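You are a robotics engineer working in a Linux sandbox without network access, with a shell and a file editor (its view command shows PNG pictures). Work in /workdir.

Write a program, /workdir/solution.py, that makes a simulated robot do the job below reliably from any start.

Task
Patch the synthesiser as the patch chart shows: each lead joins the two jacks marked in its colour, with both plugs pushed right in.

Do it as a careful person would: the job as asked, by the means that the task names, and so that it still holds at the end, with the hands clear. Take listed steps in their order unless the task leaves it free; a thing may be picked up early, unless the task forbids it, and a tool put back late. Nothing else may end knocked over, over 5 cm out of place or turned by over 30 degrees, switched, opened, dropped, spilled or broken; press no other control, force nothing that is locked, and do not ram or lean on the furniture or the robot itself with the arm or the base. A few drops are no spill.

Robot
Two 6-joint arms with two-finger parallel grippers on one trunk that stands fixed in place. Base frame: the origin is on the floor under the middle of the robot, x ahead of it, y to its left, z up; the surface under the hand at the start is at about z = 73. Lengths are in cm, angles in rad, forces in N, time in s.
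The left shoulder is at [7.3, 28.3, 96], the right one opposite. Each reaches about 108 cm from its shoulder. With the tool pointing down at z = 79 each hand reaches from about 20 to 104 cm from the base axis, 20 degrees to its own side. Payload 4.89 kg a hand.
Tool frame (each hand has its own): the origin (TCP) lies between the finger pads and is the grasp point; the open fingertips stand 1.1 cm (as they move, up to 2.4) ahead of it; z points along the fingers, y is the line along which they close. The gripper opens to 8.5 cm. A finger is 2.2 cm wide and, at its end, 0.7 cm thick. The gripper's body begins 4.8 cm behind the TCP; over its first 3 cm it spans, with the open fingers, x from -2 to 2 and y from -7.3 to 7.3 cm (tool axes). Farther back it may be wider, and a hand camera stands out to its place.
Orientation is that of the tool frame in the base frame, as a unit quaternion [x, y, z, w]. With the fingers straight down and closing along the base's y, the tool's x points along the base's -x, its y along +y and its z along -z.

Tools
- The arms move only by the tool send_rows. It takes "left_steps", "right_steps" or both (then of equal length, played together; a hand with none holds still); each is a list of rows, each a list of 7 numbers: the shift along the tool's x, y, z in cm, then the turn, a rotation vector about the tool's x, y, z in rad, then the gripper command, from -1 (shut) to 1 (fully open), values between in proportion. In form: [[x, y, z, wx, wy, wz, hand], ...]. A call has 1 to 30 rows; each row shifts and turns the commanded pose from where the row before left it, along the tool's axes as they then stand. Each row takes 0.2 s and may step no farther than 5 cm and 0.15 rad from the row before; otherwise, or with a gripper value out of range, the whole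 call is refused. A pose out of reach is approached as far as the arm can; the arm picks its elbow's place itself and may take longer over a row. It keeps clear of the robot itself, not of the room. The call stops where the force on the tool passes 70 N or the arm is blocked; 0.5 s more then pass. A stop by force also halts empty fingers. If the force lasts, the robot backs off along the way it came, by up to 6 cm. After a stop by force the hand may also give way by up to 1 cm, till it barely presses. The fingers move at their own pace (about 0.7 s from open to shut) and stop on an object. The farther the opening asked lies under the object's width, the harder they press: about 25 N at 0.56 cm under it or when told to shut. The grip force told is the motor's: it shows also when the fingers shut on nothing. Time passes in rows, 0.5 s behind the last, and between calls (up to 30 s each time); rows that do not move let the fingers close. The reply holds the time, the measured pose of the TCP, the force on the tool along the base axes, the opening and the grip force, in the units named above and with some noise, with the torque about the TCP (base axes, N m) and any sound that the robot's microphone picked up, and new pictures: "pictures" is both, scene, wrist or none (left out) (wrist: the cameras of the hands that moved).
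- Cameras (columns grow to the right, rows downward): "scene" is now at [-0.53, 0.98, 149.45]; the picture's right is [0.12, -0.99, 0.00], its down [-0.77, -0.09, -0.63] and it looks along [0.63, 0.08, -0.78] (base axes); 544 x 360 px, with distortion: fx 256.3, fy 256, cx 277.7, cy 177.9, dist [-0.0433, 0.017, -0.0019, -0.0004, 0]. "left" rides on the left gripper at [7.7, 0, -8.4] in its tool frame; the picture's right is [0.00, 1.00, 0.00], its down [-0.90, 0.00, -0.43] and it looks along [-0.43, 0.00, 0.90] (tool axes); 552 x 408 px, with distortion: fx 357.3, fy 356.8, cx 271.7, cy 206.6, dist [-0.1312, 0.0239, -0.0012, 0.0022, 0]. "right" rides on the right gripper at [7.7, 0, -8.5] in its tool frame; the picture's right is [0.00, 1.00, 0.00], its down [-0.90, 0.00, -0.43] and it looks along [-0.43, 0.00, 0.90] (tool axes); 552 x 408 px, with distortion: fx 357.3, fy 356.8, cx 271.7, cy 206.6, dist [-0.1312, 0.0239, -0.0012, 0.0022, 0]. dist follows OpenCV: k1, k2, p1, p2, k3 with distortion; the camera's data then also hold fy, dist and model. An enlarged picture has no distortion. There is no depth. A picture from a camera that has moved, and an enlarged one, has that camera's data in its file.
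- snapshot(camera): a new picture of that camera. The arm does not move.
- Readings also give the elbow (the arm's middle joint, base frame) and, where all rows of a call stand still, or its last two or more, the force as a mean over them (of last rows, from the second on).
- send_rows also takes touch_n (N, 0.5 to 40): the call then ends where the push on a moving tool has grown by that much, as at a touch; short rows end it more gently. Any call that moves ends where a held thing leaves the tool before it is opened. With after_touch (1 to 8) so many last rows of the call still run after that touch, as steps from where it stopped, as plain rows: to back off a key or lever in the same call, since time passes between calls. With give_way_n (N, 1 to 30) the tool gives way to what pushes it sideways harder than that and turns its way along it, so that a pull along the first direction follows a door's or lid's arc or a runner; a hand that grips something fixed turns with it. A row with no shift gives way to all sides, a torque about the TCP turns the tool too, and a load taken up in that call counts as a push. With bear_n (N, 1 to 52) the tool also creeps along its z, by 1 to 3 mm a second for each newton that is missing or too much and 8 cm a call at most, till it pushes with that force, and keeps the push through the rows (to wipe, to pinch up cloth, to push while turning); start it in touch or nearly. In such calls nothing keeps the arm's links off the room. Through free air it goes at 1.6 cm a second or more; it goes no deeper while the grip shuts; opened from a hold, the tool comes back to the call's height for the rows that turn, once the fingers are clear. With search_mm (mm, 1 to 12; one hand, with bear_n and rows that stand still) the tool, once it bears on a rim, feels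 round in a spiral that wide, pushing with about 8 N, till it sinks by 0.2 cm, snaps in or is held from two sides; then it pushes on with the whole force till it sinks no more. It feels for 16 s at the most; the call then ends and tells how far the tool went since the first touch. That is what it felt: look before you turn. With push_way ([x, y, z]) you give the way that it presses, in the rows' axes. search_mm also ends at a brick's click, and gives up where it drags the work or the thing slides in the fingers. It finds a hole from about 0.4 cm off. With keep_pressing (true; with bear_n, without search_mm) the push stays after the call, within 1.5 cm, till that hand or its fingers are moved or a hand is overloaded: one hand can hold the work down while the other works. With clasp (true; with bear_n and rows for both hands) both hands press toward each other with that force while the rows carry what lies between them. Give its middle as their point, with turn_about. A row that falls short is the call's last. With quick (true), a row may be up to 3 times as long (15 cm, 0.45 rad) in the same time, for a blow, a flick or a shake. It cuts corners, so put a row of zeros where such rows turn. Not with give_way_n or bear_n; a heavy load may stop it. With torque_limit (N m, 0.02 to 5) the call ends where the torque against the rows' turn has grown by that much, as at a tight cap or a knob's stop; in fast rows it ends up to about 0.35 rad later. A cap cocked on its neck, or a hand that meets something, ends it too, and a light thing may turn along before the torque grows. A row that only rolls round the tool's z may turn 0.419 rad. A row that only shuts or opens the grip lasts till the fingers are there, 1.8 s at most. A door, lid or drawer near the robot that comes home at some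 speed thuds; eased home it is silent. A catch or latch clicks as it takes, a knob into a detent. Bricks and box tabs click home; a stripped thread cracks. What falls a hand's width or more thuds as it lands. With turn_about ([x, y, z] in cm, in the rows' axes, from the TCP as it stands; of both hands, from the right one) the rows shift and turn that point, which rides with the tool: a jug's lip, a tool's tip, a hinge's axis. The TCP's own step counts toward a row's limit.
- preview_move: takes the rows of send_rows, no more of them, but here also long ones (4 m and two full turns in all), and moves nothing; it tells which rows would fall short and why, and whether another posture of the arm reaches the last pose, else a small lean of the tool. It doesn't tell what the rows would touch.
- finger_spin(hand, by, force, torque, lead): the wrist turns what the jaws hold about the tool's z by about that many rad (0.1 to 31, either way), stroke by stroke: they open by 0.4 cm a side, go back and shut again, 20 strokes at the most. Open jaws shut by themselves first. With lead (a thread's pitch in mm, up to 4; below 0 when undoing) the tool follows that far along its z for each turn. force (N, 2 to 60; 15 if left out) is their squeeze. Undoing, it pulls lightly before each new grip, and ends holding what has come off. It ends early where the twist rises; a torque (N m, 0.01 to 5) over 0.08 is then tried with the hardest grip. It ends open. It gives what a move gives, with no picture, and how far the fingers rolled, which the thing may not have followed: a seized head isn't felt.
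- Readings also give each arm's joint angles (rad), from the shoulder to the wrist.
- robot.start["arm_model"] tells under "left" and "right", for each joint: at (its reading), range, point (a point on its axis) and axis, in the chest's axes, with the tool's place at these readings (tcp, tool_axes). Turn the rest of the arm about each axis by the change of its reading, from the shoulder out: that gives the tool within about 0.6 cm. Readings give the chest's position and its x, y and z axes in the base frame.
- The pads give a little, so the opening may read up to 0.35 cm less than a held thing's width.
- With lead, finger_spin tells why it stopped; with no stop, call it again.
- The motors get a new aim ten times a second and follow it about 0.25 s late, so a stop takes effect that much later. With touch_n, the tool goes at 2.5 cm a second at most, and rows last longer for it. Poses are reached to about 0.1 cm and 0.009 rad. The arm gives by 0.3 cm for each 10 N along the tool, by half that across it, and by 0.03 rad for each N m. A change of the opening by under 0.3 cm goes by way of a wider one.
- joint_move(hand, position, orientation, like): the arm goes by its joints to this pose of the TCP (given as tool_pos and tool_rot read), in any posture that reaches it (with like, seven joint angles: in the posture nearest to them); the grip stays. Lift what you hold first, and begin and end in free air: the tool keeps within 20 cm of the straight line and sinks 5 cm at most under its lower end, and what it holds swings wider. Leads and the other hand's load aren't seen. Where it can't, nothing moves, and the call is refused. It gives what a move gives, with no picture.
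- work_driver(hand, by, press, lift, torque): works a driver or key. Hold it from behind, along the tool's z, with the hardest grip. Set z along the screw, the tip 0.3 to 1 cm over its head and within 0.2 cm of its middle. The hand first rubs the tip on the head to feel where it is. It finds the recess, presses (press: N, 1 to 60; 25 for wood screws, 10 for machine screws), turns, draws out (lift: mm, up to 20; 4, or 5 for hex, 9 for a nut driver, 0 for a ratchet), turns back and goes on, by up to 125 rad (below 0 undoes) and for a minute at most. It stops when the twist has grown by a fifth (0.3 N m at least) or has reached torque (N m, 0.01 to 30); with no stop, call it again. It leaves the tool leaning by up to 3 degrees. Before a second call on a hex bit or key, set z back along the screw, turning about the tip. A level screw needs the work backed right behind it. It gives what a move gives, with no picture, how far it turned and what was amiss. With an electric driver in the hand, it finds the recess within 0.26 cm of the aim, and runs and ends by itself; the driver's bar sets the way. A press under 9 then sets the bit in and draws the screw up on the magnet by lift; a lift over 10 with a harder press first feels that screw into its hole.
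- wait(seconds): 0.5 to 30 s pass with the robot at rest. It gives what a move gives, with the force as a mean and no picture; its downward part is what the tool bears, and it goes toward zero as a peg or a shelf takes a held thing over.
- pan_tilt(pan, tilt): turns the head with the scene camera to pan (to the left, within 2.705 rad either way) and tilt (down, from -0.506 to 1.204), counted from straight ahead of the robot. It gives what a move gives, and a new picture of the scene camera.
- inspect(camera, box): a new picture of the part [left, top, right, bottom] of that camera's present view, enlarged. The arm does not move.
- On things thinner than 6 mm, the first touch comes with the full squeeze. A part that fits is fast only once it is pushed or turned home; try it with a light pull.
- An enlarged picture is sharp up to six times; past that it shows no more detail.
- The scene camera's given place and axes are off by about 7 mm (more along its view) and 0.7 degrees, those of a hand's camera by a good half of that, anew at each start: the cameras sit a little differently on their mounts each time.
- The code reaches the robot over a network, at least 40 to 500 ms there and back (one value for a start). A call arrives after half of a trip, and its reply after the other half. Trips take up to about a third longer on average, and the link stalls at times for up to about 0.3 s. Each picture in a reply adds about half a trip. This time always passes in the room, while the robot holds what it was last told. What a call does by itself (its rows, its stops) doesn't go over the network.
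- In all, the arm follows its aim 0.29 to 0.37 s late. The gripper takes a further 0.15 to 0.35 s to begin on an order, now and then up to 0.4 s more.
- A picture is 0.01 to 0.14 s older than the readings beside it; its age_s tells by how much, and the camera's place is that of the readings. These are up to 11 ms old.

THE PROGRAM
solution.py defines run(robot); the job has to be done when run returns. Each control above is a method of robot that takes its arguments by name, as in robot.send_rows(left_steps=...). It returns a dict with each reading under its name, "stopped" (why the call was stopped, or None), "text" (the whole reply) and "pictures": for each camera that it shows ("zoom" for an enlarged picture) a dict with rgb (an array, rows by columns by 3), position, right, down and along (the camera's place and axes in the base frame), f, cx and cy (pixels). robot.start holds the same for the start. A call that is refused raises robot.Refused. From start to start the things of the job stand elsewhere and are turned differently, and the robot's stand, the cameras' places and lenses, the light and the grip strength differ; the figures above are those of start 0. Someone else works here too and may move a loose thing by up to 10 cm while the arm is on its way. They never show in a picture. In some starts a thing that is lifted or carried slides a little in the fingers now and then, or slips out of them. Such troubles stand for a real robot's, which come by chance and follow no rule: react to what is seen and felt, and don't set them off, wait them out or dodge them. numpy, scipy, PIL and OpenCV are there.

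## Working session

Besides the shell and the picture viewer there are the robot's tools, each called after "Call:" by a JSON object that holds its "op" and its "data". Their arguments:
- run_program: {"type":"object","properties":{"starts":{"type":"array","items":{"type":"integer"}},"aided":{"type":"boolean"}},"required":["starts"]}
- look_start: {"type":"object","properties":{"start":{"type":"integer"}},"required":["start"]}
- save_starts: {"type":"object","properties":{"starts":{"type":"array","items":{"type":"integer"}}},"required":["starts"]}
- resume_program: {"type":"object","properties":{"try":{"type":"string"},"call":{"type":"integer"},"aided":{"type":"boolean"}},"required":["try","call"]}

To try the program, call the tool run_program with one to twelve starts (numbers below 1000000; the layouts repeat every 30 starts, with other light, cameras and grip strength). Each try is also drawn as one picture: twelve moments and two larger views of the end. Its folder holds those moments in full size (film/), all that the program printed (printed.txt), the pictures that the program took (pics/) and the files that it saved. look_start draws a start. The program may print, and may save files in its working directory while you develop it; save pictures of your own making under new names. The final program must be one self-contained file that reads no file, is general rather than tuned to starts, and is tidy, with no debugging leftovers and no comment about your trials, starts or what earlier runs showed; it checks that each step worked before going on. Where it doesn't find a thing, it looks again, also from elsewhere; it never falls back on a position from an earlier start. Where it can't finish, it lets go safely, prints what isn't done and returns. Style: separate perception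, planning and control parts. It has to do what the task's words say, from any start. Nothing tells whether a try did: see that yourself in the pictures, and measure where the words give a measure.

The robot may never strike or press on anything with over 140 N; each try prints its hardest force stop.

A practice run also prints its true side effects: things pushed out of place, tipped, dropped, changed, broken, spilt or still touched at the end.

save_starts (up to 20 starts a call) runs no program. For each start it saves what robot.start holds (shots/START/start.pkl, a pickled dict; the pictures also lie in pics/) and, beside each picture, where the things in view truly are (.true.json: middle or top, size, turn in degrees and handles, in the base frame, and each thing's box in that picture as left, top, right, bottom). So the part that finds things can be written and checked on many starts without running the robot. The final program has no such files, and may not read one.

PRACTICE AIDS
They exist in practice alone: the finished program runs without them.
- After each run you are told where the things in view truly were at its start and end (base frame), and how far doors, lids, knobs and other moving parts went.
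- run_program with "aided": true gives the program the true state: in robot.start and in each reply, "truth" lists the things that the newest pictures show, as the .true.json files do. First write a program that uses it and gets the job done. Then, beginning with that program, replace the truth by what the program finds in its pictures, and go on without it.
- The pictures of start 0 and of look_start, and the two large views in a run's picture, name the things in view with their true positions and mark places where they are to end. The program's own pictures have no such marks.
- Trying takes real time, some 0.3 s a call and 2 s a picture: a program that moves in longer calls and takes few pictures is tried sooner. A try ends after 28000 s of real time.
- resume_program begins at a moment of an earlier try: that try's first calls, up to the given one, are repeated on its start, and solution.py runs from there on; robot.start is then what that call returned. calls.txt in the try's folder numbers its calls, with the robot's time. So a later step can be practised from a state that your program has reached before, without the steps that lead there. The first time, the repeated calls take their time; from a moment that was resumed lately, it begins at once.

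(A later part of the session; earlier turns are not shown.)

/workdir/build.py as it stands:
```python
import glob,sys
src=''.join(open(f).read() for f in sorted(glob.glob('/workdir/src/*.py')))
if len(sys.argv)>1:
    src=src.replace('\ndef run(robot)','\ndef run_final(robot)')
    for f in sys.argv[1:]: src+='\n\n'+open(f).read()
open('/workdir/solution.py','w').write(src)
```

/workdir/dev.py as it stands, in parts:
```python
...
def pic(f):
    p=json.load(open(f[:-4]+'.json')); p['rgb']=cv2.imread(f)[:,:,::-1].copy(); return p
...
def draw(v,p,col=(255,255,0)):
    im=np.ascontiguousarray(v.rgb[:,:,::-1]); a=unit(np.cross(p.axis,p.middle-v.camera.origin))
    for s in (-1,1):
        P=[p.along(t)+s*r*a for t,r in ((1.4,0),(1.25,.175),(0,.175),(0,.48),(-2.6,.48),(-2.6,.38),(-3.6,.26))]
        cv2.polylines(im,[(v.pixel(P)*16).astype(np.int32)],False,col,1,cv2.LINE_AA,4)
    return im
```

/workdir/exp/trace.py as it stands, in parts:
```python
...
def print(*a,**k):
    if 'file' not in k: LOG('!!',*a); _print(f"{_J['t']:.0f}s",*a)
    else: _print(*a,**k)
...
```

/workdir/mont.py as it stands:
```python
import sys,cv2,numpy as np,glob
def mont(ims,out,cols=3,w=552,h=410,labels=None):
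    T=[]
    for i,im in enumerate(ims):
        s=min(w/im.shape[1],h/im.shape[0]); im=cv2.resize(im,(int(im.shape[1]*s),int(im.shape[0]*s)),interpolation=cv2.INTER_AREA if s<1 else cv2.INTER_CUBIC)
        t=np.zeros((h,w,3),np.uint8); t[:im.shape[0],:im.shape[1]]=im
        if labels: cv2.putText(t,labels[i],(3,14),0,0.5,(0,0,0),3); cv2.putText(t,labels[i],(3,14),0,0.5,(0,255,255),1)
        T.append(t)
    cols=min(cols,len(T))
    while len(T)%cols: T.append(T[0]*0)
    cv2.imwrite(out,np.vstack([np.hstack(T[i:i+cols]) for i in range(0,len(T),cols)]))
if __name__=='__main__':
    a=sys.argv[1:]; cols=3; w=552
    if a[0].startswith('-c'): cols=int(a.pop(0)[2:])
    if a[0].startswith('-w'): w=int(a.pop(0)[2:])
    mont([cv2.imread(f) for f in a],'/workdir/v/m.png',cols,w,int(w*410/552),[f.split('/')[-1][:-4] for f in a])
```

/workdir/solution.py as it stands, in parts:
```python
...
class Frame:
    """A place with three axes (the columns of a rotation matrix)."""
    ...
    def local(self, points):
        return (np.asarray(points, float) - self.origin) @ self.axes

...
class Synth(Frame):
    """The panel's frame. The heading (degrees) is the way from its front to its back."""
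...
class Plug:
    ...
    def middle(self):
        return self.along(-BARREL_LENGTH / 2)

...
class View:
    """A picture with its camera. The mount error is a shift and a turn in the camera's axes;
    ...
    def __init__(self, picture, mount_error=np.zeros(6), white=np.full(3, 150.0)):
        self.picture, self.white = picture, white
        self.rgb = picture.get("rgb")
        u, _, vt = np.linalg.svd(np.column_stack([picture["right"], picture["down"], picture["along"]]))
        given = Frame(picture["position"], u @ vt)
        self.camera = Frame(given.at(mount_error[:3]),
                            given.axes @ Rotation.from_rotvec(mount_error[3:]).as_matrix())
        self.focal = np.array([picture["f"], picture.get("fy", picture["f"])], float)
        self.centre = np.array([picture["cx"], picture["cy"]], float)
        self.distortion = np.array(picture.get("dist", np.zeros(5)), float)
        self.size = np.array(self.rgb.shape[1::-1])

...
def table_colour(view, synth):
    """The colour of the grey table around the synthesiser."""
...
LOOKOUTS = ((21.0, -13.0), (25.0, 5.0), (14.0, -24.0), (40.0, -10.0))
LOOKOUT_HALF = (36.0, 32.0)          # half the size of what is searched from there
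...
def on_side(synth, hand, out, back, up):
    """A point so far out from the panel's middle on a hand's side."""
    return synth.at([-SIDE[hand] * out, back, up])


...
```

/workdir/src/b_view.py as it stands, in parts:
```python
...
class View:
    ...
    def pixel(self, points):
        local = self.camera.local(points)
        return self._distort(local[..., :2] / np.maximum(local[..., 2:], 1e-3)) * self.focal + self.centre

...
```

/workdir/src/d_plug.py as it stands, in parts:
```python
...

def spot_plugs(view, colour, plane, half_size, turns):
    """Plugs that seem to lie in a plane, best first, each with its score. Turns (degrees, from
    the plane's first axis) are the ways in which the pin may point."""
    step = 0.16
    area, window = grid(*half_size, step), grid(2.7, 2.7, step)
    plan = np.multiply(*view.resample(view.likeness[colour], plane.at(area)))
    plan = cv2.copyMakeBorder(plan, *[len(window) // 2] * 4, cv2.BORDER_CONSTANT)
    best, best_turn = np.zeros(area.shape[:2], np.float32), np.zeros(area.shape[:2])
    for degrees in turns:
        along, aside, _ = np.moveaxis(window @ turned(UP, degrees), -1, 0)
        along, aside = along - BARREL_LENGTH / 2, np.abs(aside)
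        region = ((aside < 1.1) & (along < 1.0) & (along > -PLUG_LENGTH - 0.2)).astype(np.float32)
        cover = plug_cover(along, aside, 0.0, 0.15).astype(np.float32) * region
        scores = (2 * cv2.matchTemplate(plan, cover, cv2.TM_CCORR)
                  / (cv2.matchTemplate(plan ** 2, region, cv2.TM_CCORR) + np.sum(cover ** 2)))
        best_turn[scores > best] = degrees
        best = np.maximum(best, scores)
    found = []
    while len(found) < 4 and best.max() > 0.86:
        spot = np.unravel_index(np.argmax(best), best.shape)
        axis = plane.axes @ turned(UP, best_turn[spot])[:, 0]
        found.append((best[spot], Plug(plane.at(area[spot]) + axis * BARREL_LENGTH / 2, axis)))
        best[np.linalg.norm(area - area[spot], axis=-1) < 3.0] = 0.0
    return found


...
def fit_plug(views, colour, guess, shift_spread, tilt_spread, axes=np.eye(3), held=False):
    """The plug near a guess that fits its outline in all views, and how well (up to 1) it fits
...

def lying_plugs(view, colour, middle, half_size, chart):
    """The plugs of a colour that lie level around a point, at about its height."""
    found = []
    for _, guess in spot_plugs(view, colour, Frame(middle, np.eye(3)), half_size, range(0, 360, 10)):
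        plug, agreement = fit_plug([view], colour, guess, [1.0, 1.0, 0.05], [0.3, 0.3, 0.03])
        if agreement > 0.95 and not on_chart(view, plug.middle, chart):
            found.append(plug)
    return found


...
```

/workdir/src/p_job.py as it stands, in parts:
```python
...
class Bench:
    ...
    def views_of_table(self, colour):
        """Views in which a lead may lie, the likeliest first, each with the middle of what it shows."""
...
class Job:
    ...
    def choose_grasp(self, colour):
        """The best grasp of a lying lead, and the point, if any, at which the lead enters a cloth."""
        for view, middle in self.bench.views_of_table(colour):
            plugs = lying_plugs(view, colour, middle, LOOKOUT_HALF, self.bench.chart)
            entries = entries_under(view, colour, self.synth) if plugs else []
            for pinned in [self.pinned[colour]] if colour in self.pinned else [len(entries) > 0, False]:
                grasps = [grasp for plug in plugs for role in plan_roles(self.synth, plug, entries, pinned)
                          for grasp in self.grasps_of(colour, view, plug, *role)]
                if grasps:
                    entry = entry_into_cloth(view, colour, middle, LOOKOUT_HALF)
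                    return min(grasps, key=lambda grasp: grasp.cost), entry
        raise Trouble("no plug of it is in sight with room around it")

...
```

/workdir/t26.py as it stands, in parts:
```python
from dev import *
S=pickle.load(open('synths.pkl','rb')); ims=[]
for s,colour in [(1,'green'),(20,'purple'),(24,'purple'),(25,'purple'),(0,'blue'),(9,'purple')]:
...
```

View /workdir/v/m.png

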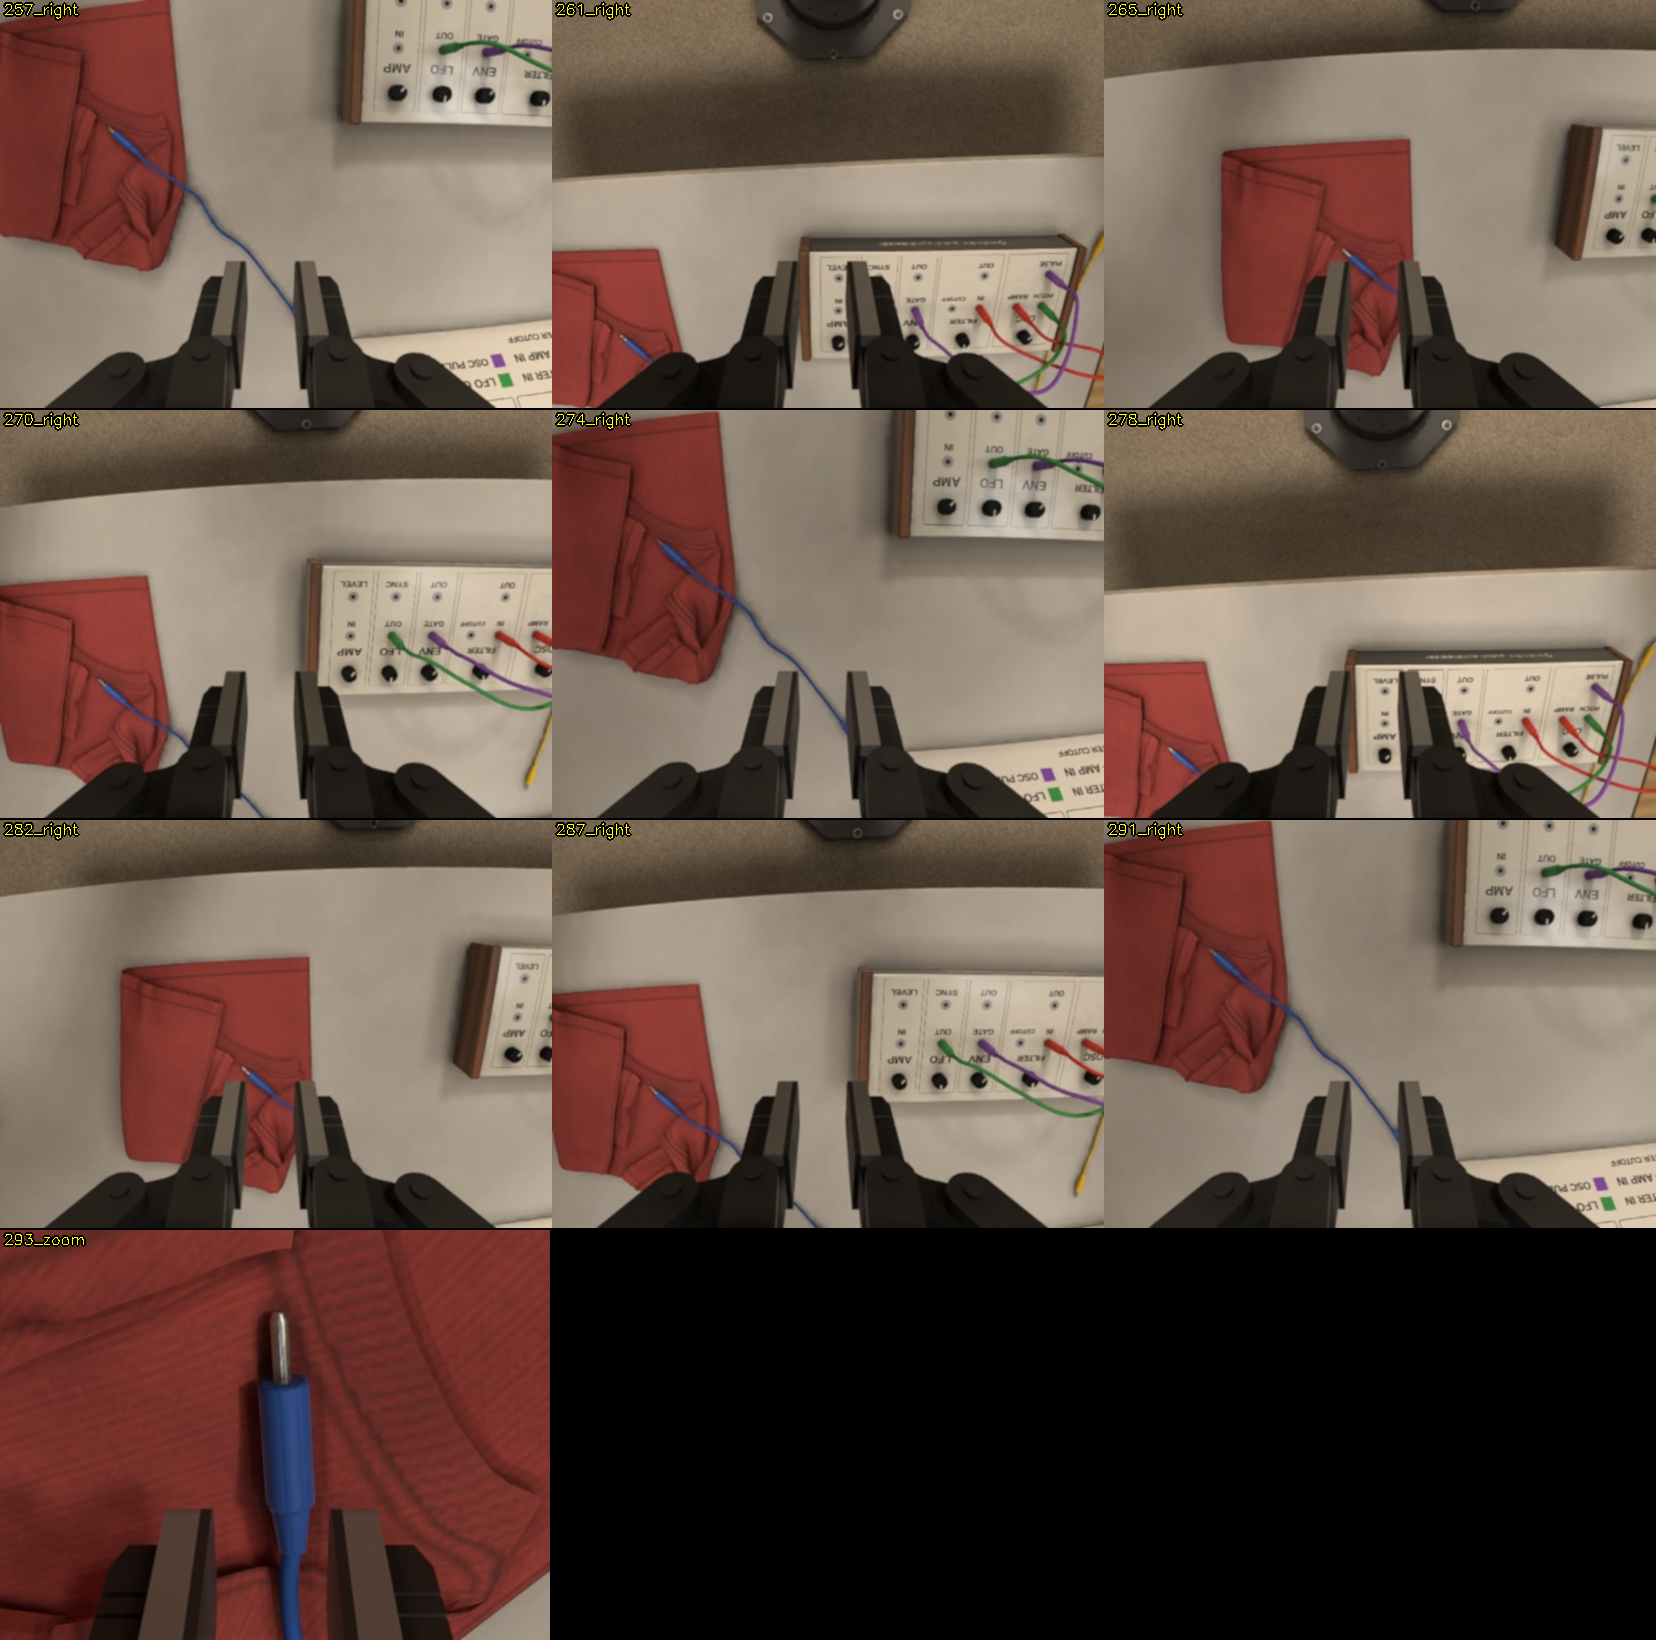

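```bash
cd /workdir && cat > t27.py <<'EOF'
from dev import *
import dev
src=open('src/d_plug.py').read().replace('best.max() > 0.86','best.max() > 0.75'); G=dict(vars(dev)); exec(src,G)
S=pickle.load(open('synths.pkl','rb')); sy=Synth(*S[0])
for run in sorted(glob.glob('runs/*_start0')[-0:]+glob.glob('runs/*_start[369]0')):
    if int(run[5:8])<19: continue
    F=sorted(glob.glob(run+'/pics/*_right.png'),key=lambda f:int(f.split('/')[-1].split('_')[0])); W=None; out=[]
    for f in F:
        p=pic(f); u,v,z=sy.local(np.array(p['position']))
        k=[i for i,(o,b) in enumerate(LOOKOUTS) if abs(u-o)<1.5 and abs(v-b)<1.5 and abs(z-37)<1.5]
        if not k: continue
        if W is None: W=table_colour(View(p),sy)
        if int(f.split('/')[-1].split('_')[0])<230: continue
        V=View(p,white=W); o,b=LOOKOUTS[k[0]]; mid=np.r_[on_side(sy,'right',o,b+15,0)[:2],73.48]
        r=[(round(float(s),3),round(float(fit_plug([V],'blue',g,[1,1,.05],[.3,.3,.03])[1]),3),np.round(g.middle[:2]).tolist()) for s,g in G['spot_plugs'](V,'blue',Frame(mid,np.eye(3)),LOOKOUT_HALF,range(0,360,10))]
        print(run[5:],f.split('/')[-1],k,r)
EOF
OMP_NUM_THREADS=1 python3 t27.py; cmp solution.py runs/034_start97/solution.py && cmp solution.py runs/032_start62/solution.py && echo same
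```

```text
027_start60 250_right.png [0] [(0.971, 0.937, [68.0, -34.0]), (0.814, 0.747, [84.0, -17.0]), (0.797, 0.648, [75.0, -26.0]), (0.795, 0.906, [89.0, -15.0])]
027_start60 253_right.png [1] [(0.957, 0.948, [68.0, -34.0]), (0.864, 0.852, [91.0, -14.0]), (0.811, 0.791, [75.0, -26.0]), (0.774, 0.773, [77.0, -23.0])]
031_start30 282_right.png [0] [(0.97, 0.944, [64.0, -32.0]), (0.96, 0.992, [88.0, -12.0]), (0.866, 0.849, [72.0, -25.0]), (0.845, 0.793, [83.0, -15.0])]
031_start30 299_right.png [0] [(0.974, 0.947, [66.0, -30.0]), (0.921, 0.982, [89.0, -11.0]), (0.864, 0.806, [73.0, -24.0]), (0.834, 0.763, [83.0, -15.0])]
034_start90 253_right.png [0] [(0.979, 0.937, [67.0, -34.0]), (0.872, 0.807, [74.0, -26.0]), (0.807, 0.871, [89.0, -15.0]), (0.77, 0.817, [77.0, -24.0])]
034_start90 257_right.png [1] [(0.94, 0.945, [67.0, -34.0]), (0.853, 0.83, [90.0, -15.0]), (0.848, 0.835, [74.0, -26.0]), (0.794, 0.766, [80.0, -21.0])]
034_start90 261_right.png [2] [(0.982, 0.909, [68.0, -34.0])]
034_start90 265_right.png [3] [(0.952, 0.951, [67.0, -33.0])]
034_start90 270_right.png [0] [(0.976, 0.937, [67.0, -34.0]), (0.86, 0.791, [74.0, -26.0]), (0.807, 0.828, [89.0, -16.0])]
034_start90 274_right.png [1] [(0.945, 0.948, [67.0, -34.0]), (0.908, 0.889, [91.0, -14.0]), (0.837, 0.82, [74.0, -26.0]), (0.797, 0.785, [80.0, -21.0])]
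034_start90 278_right.png [2] [(0.989, 0.92, [68.0, -34.0])]
034_start90 282_right.png [3] [(0.947, 0.948, [67.0, -33.0])]
034_start90 287_right.png [0] [(0.981, 0.937, [67.0, -34.0]), (0.875, 0.811, [74.0, -26.0]), (0.815, 0.879, [89.0, -15.0]), (0.799, 0.745, [87.0, -17.0])]
034_start90 291_right.png [1] [(0.942, 0.954, [67.0, -34.0]), (0.89, 0.874, [91.0, -14.0]), (0.836, 0.815, [74.0, -26.0]), (0.802, 0.79, [80.0, -21.0])]
same
```

```bash
cd /workdir && cat > t28.py <<'EOF'
from dev import *
from multiprocessing import Pool
S=pickle.load(open('synths.pkl','rb'))
def one(run):
    sy=Synth(*S[int(run.split('start')[1])%30]); out=[]; W={}
    for f in sorted(glob.glob(run+'/pics/*_right.png')+glob.glob(run+'/pics/*_left.png'),key=lambda f:int(f.split('/')[-1].split('_')[0])):
        hand=f.split('_')[-1][:-4]; j=json.load(open(f[:-4]+'.json')); u,v,z=sy.local(np.array(j['position']))
        k=[i for i,(o,b) in enumerate(LOOKOUTS) if abs(abs(u)-o)<2 and abs(v-b)<2 and abs(z-37)<1.5]
        if not k or '/000_' in f: continue
        p=pic(f)
        if hand not in W: W[hand]=table_colour(View(p),sy); continue
        V=View(p,white=W[hand]); o,b=LOOKOUTS[k[0]]; mid=np.r_[on_side(sy,hand,o,b+15,0)[:2],73.48]
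        for c in (('red','yellow') if hand=='left' else ('green','purple','blue')):
            for s,g in spot_plugs(V,c,Frame(mid,np.eye(3)),LOOKOUT_HALF,range(0,360,10)):
                pl,a=fit_plug([V],c,g,[1,1,.05],[.3,.3,.03])
                im=None
                if a<=.95 and s+a>1.84:
                    x,y=V.pixel(pl.middle).astype(int); im=cv2.resize(cv2.copyMakeBorder(draw(V,pl),45,45,45,45,0)[y:y+90,x:x+90],None,fx=2,fy=2)
                out.append((run[9:],f.split('/')[-1],c,float(s),float(a),im))
    return out
with Pool(8) as P: R=sum(P.map(one,sorted(glob.glob('runs/03[234]_*'))),[])
print(len(R),'accepted now',sum(r[4]>.95 for r in R))
N=sorted([r for r in R if r[5] is not None],key=lambda r:-r[3]-r[4]); print(len(N))
T=[]
for r in N[:63]:
    im=r[5].copy(); cv2.putText(im,f'{r[0][5:]} {r[1][:3]} {r[2][0]}',(2,14),0,.5,(0,255,255),1); cv2.putText(im,f'{r[3]:.3f} {r[4]:.3f}',(2,174),0,.5,(0,255,255),1); T.append(im)
while len(T)%9: T.append(0*T[0])
cv2.imwrite('v/m.png',np.vstack([np.hstack(T[i:i+9]) for i in range(0,len(T),9)]))
EOF
time OMP_NUM_THREADS=1 timeout 400 python3 t28.py
```

```text
892 accepted now 595
112
real	0m57.455s
user	1m42.366s
sys	0m3.333s
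```

View /workdir/v/m.png

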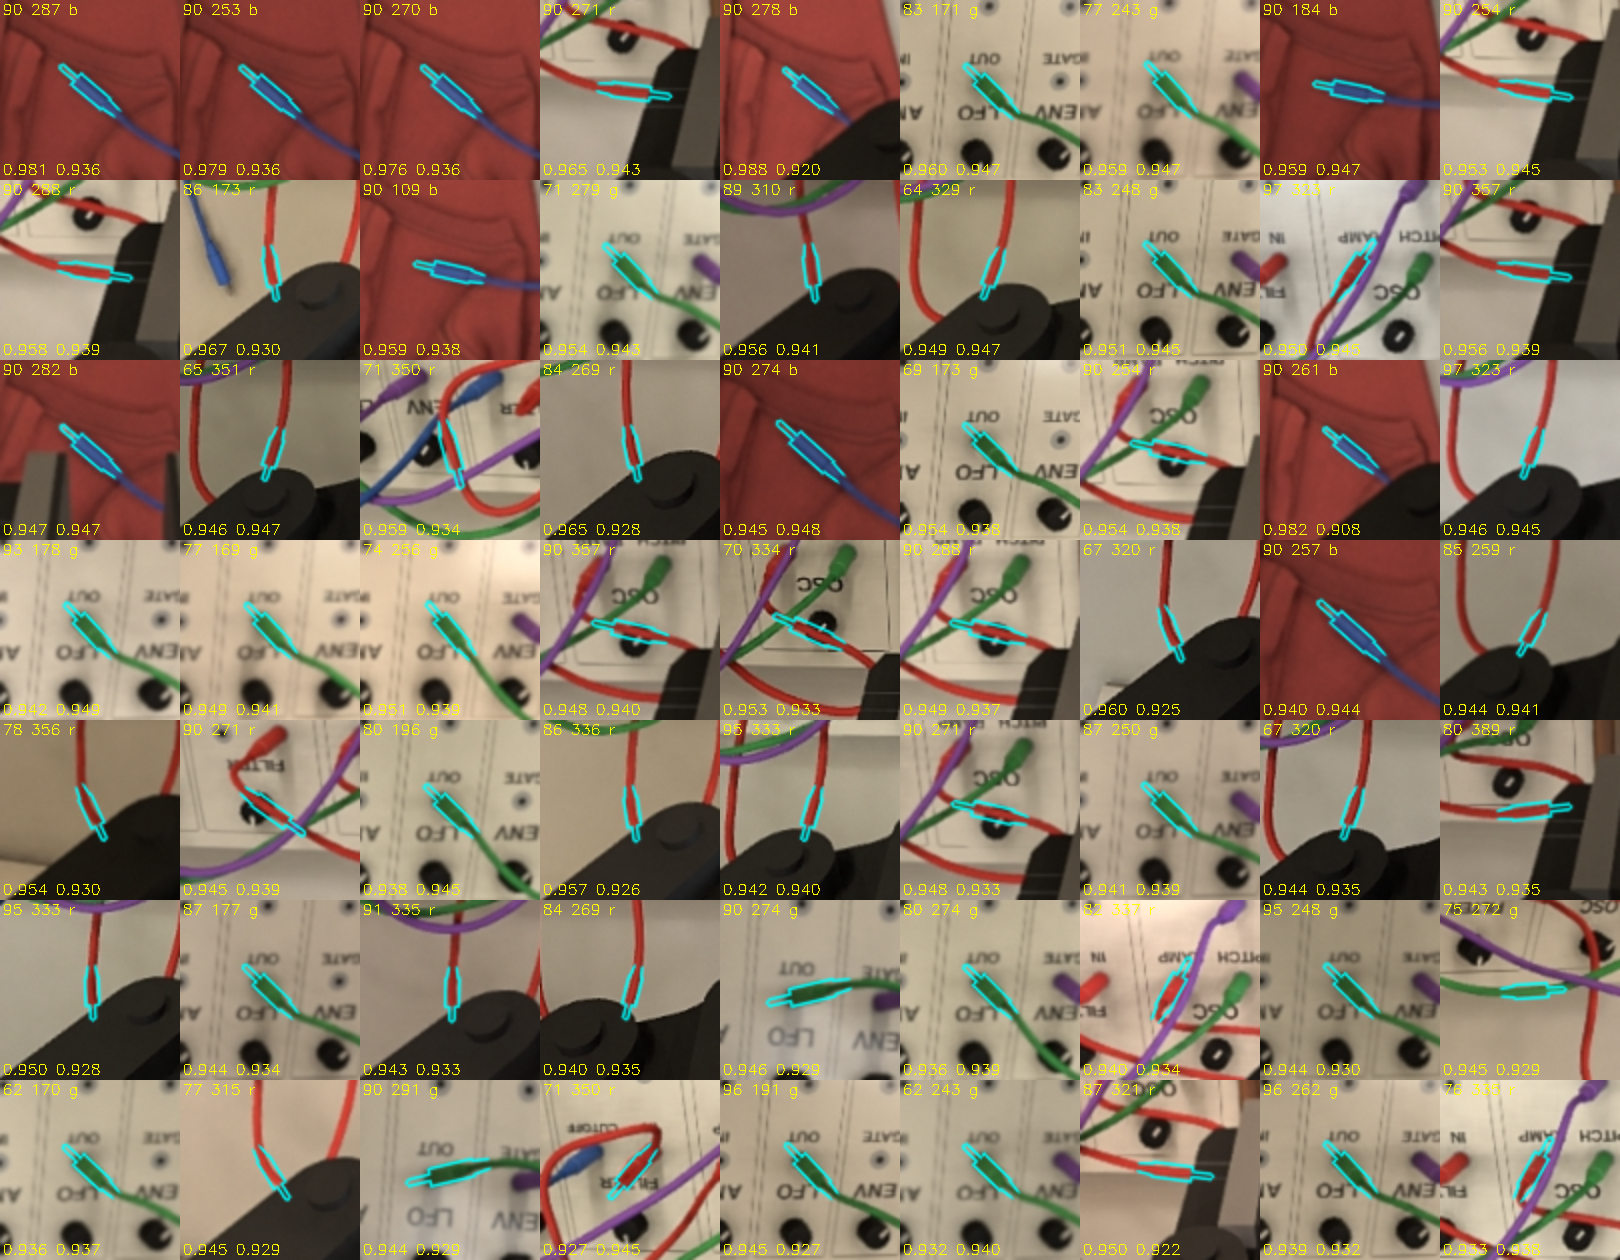

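```bash
cd /workdir && cp solution.py old/solution_034.py && python3 - <<'EOF'
p='src/d_plug.py'; s=open(p).read()
a='def lying_plugs(view, colour, middle, half_size, chart):'; assert a in s
s=s.replace(a,'def lying_plugs(view, colour, middle, half_size, chart, least_agreement):')
a='if agreement > 0.95 and not on_chart'; assert a in s
s=s.replace(a,'if agreement > least_agreement and not on_chart')
open(p,'w').write(s)
p='src/p_job.py'; s=open(p).read()
a='''        """The best grasp of a lying lead, and the point, if any, at which the lead enters a cloth."""
        for view, middle in self.bench.views_of_table(colour):
            plugs = lying_plugs(view, colour, middle, LOOKOUT_HALF, self.bench.chart)
'''; assert a in s
s=s.replace(a,'''        """The best grasp of a lying lead, and the point, if any, at which the lead enters a cloth.
        A plug's outline is less clear on a coloured ground, so each further search asks less of it."""
        least_agreement = 0.95 - 0.015 * self.troubles
        for view, middle in self.bench.views_of_table(colour):
            plugs = lying_plugs(view, colour, middle, LOOKOUT_HALF, self.bench.chart, least_agreement)
''')
open(p,'w').write(s)
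EOF
python3 build.py && diff old/solution_034.py solution.py; grep -n "lying_plugs" solution.py; awk 'length>120' solution.py; python3 -c "import solution"
```

```text
579c579
< def lying_plugs(view, colour, middle, half_size, chart):
---
> def lying_plugs(view, colour, middle, half_size, chart, least_agreement):
584c584
<         if agreement > 0.95 and not on_chart(view, plug.middle, chart):
---
>         if agreement > least_agreement and not on_chart(view, plug.middle, chart):
1570c1570,1572
<         """The best grasp of a lying lead, and the point, if any, at which the lead enters a cloth."""
---
>         """The best grasp of a lying lead, and the point, if any, at which the lead enters a cloth.
>         A plug's outline is less clear on a coloured ground, so each further search asks less of it."""
>         least_agreement = 0.95 - 0.015 * self.troubles
1572c1574
<             plugs = lying_plugs(view, colour, middle, LOOKOUT_HALF, self.bench.chart)
---
>             plugs = lying_plugs(view, colour, middle, LOOKOUT_HALF, self.bench.chart, least_agreement)
579:def lying_plugs(view, colour, middle, half_size, chart, least_agreement):
1574:            plugs = lying_plugs(view, colour, middle, LOOKOUT_HALF, self.bench.chart, least_agreement)
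```

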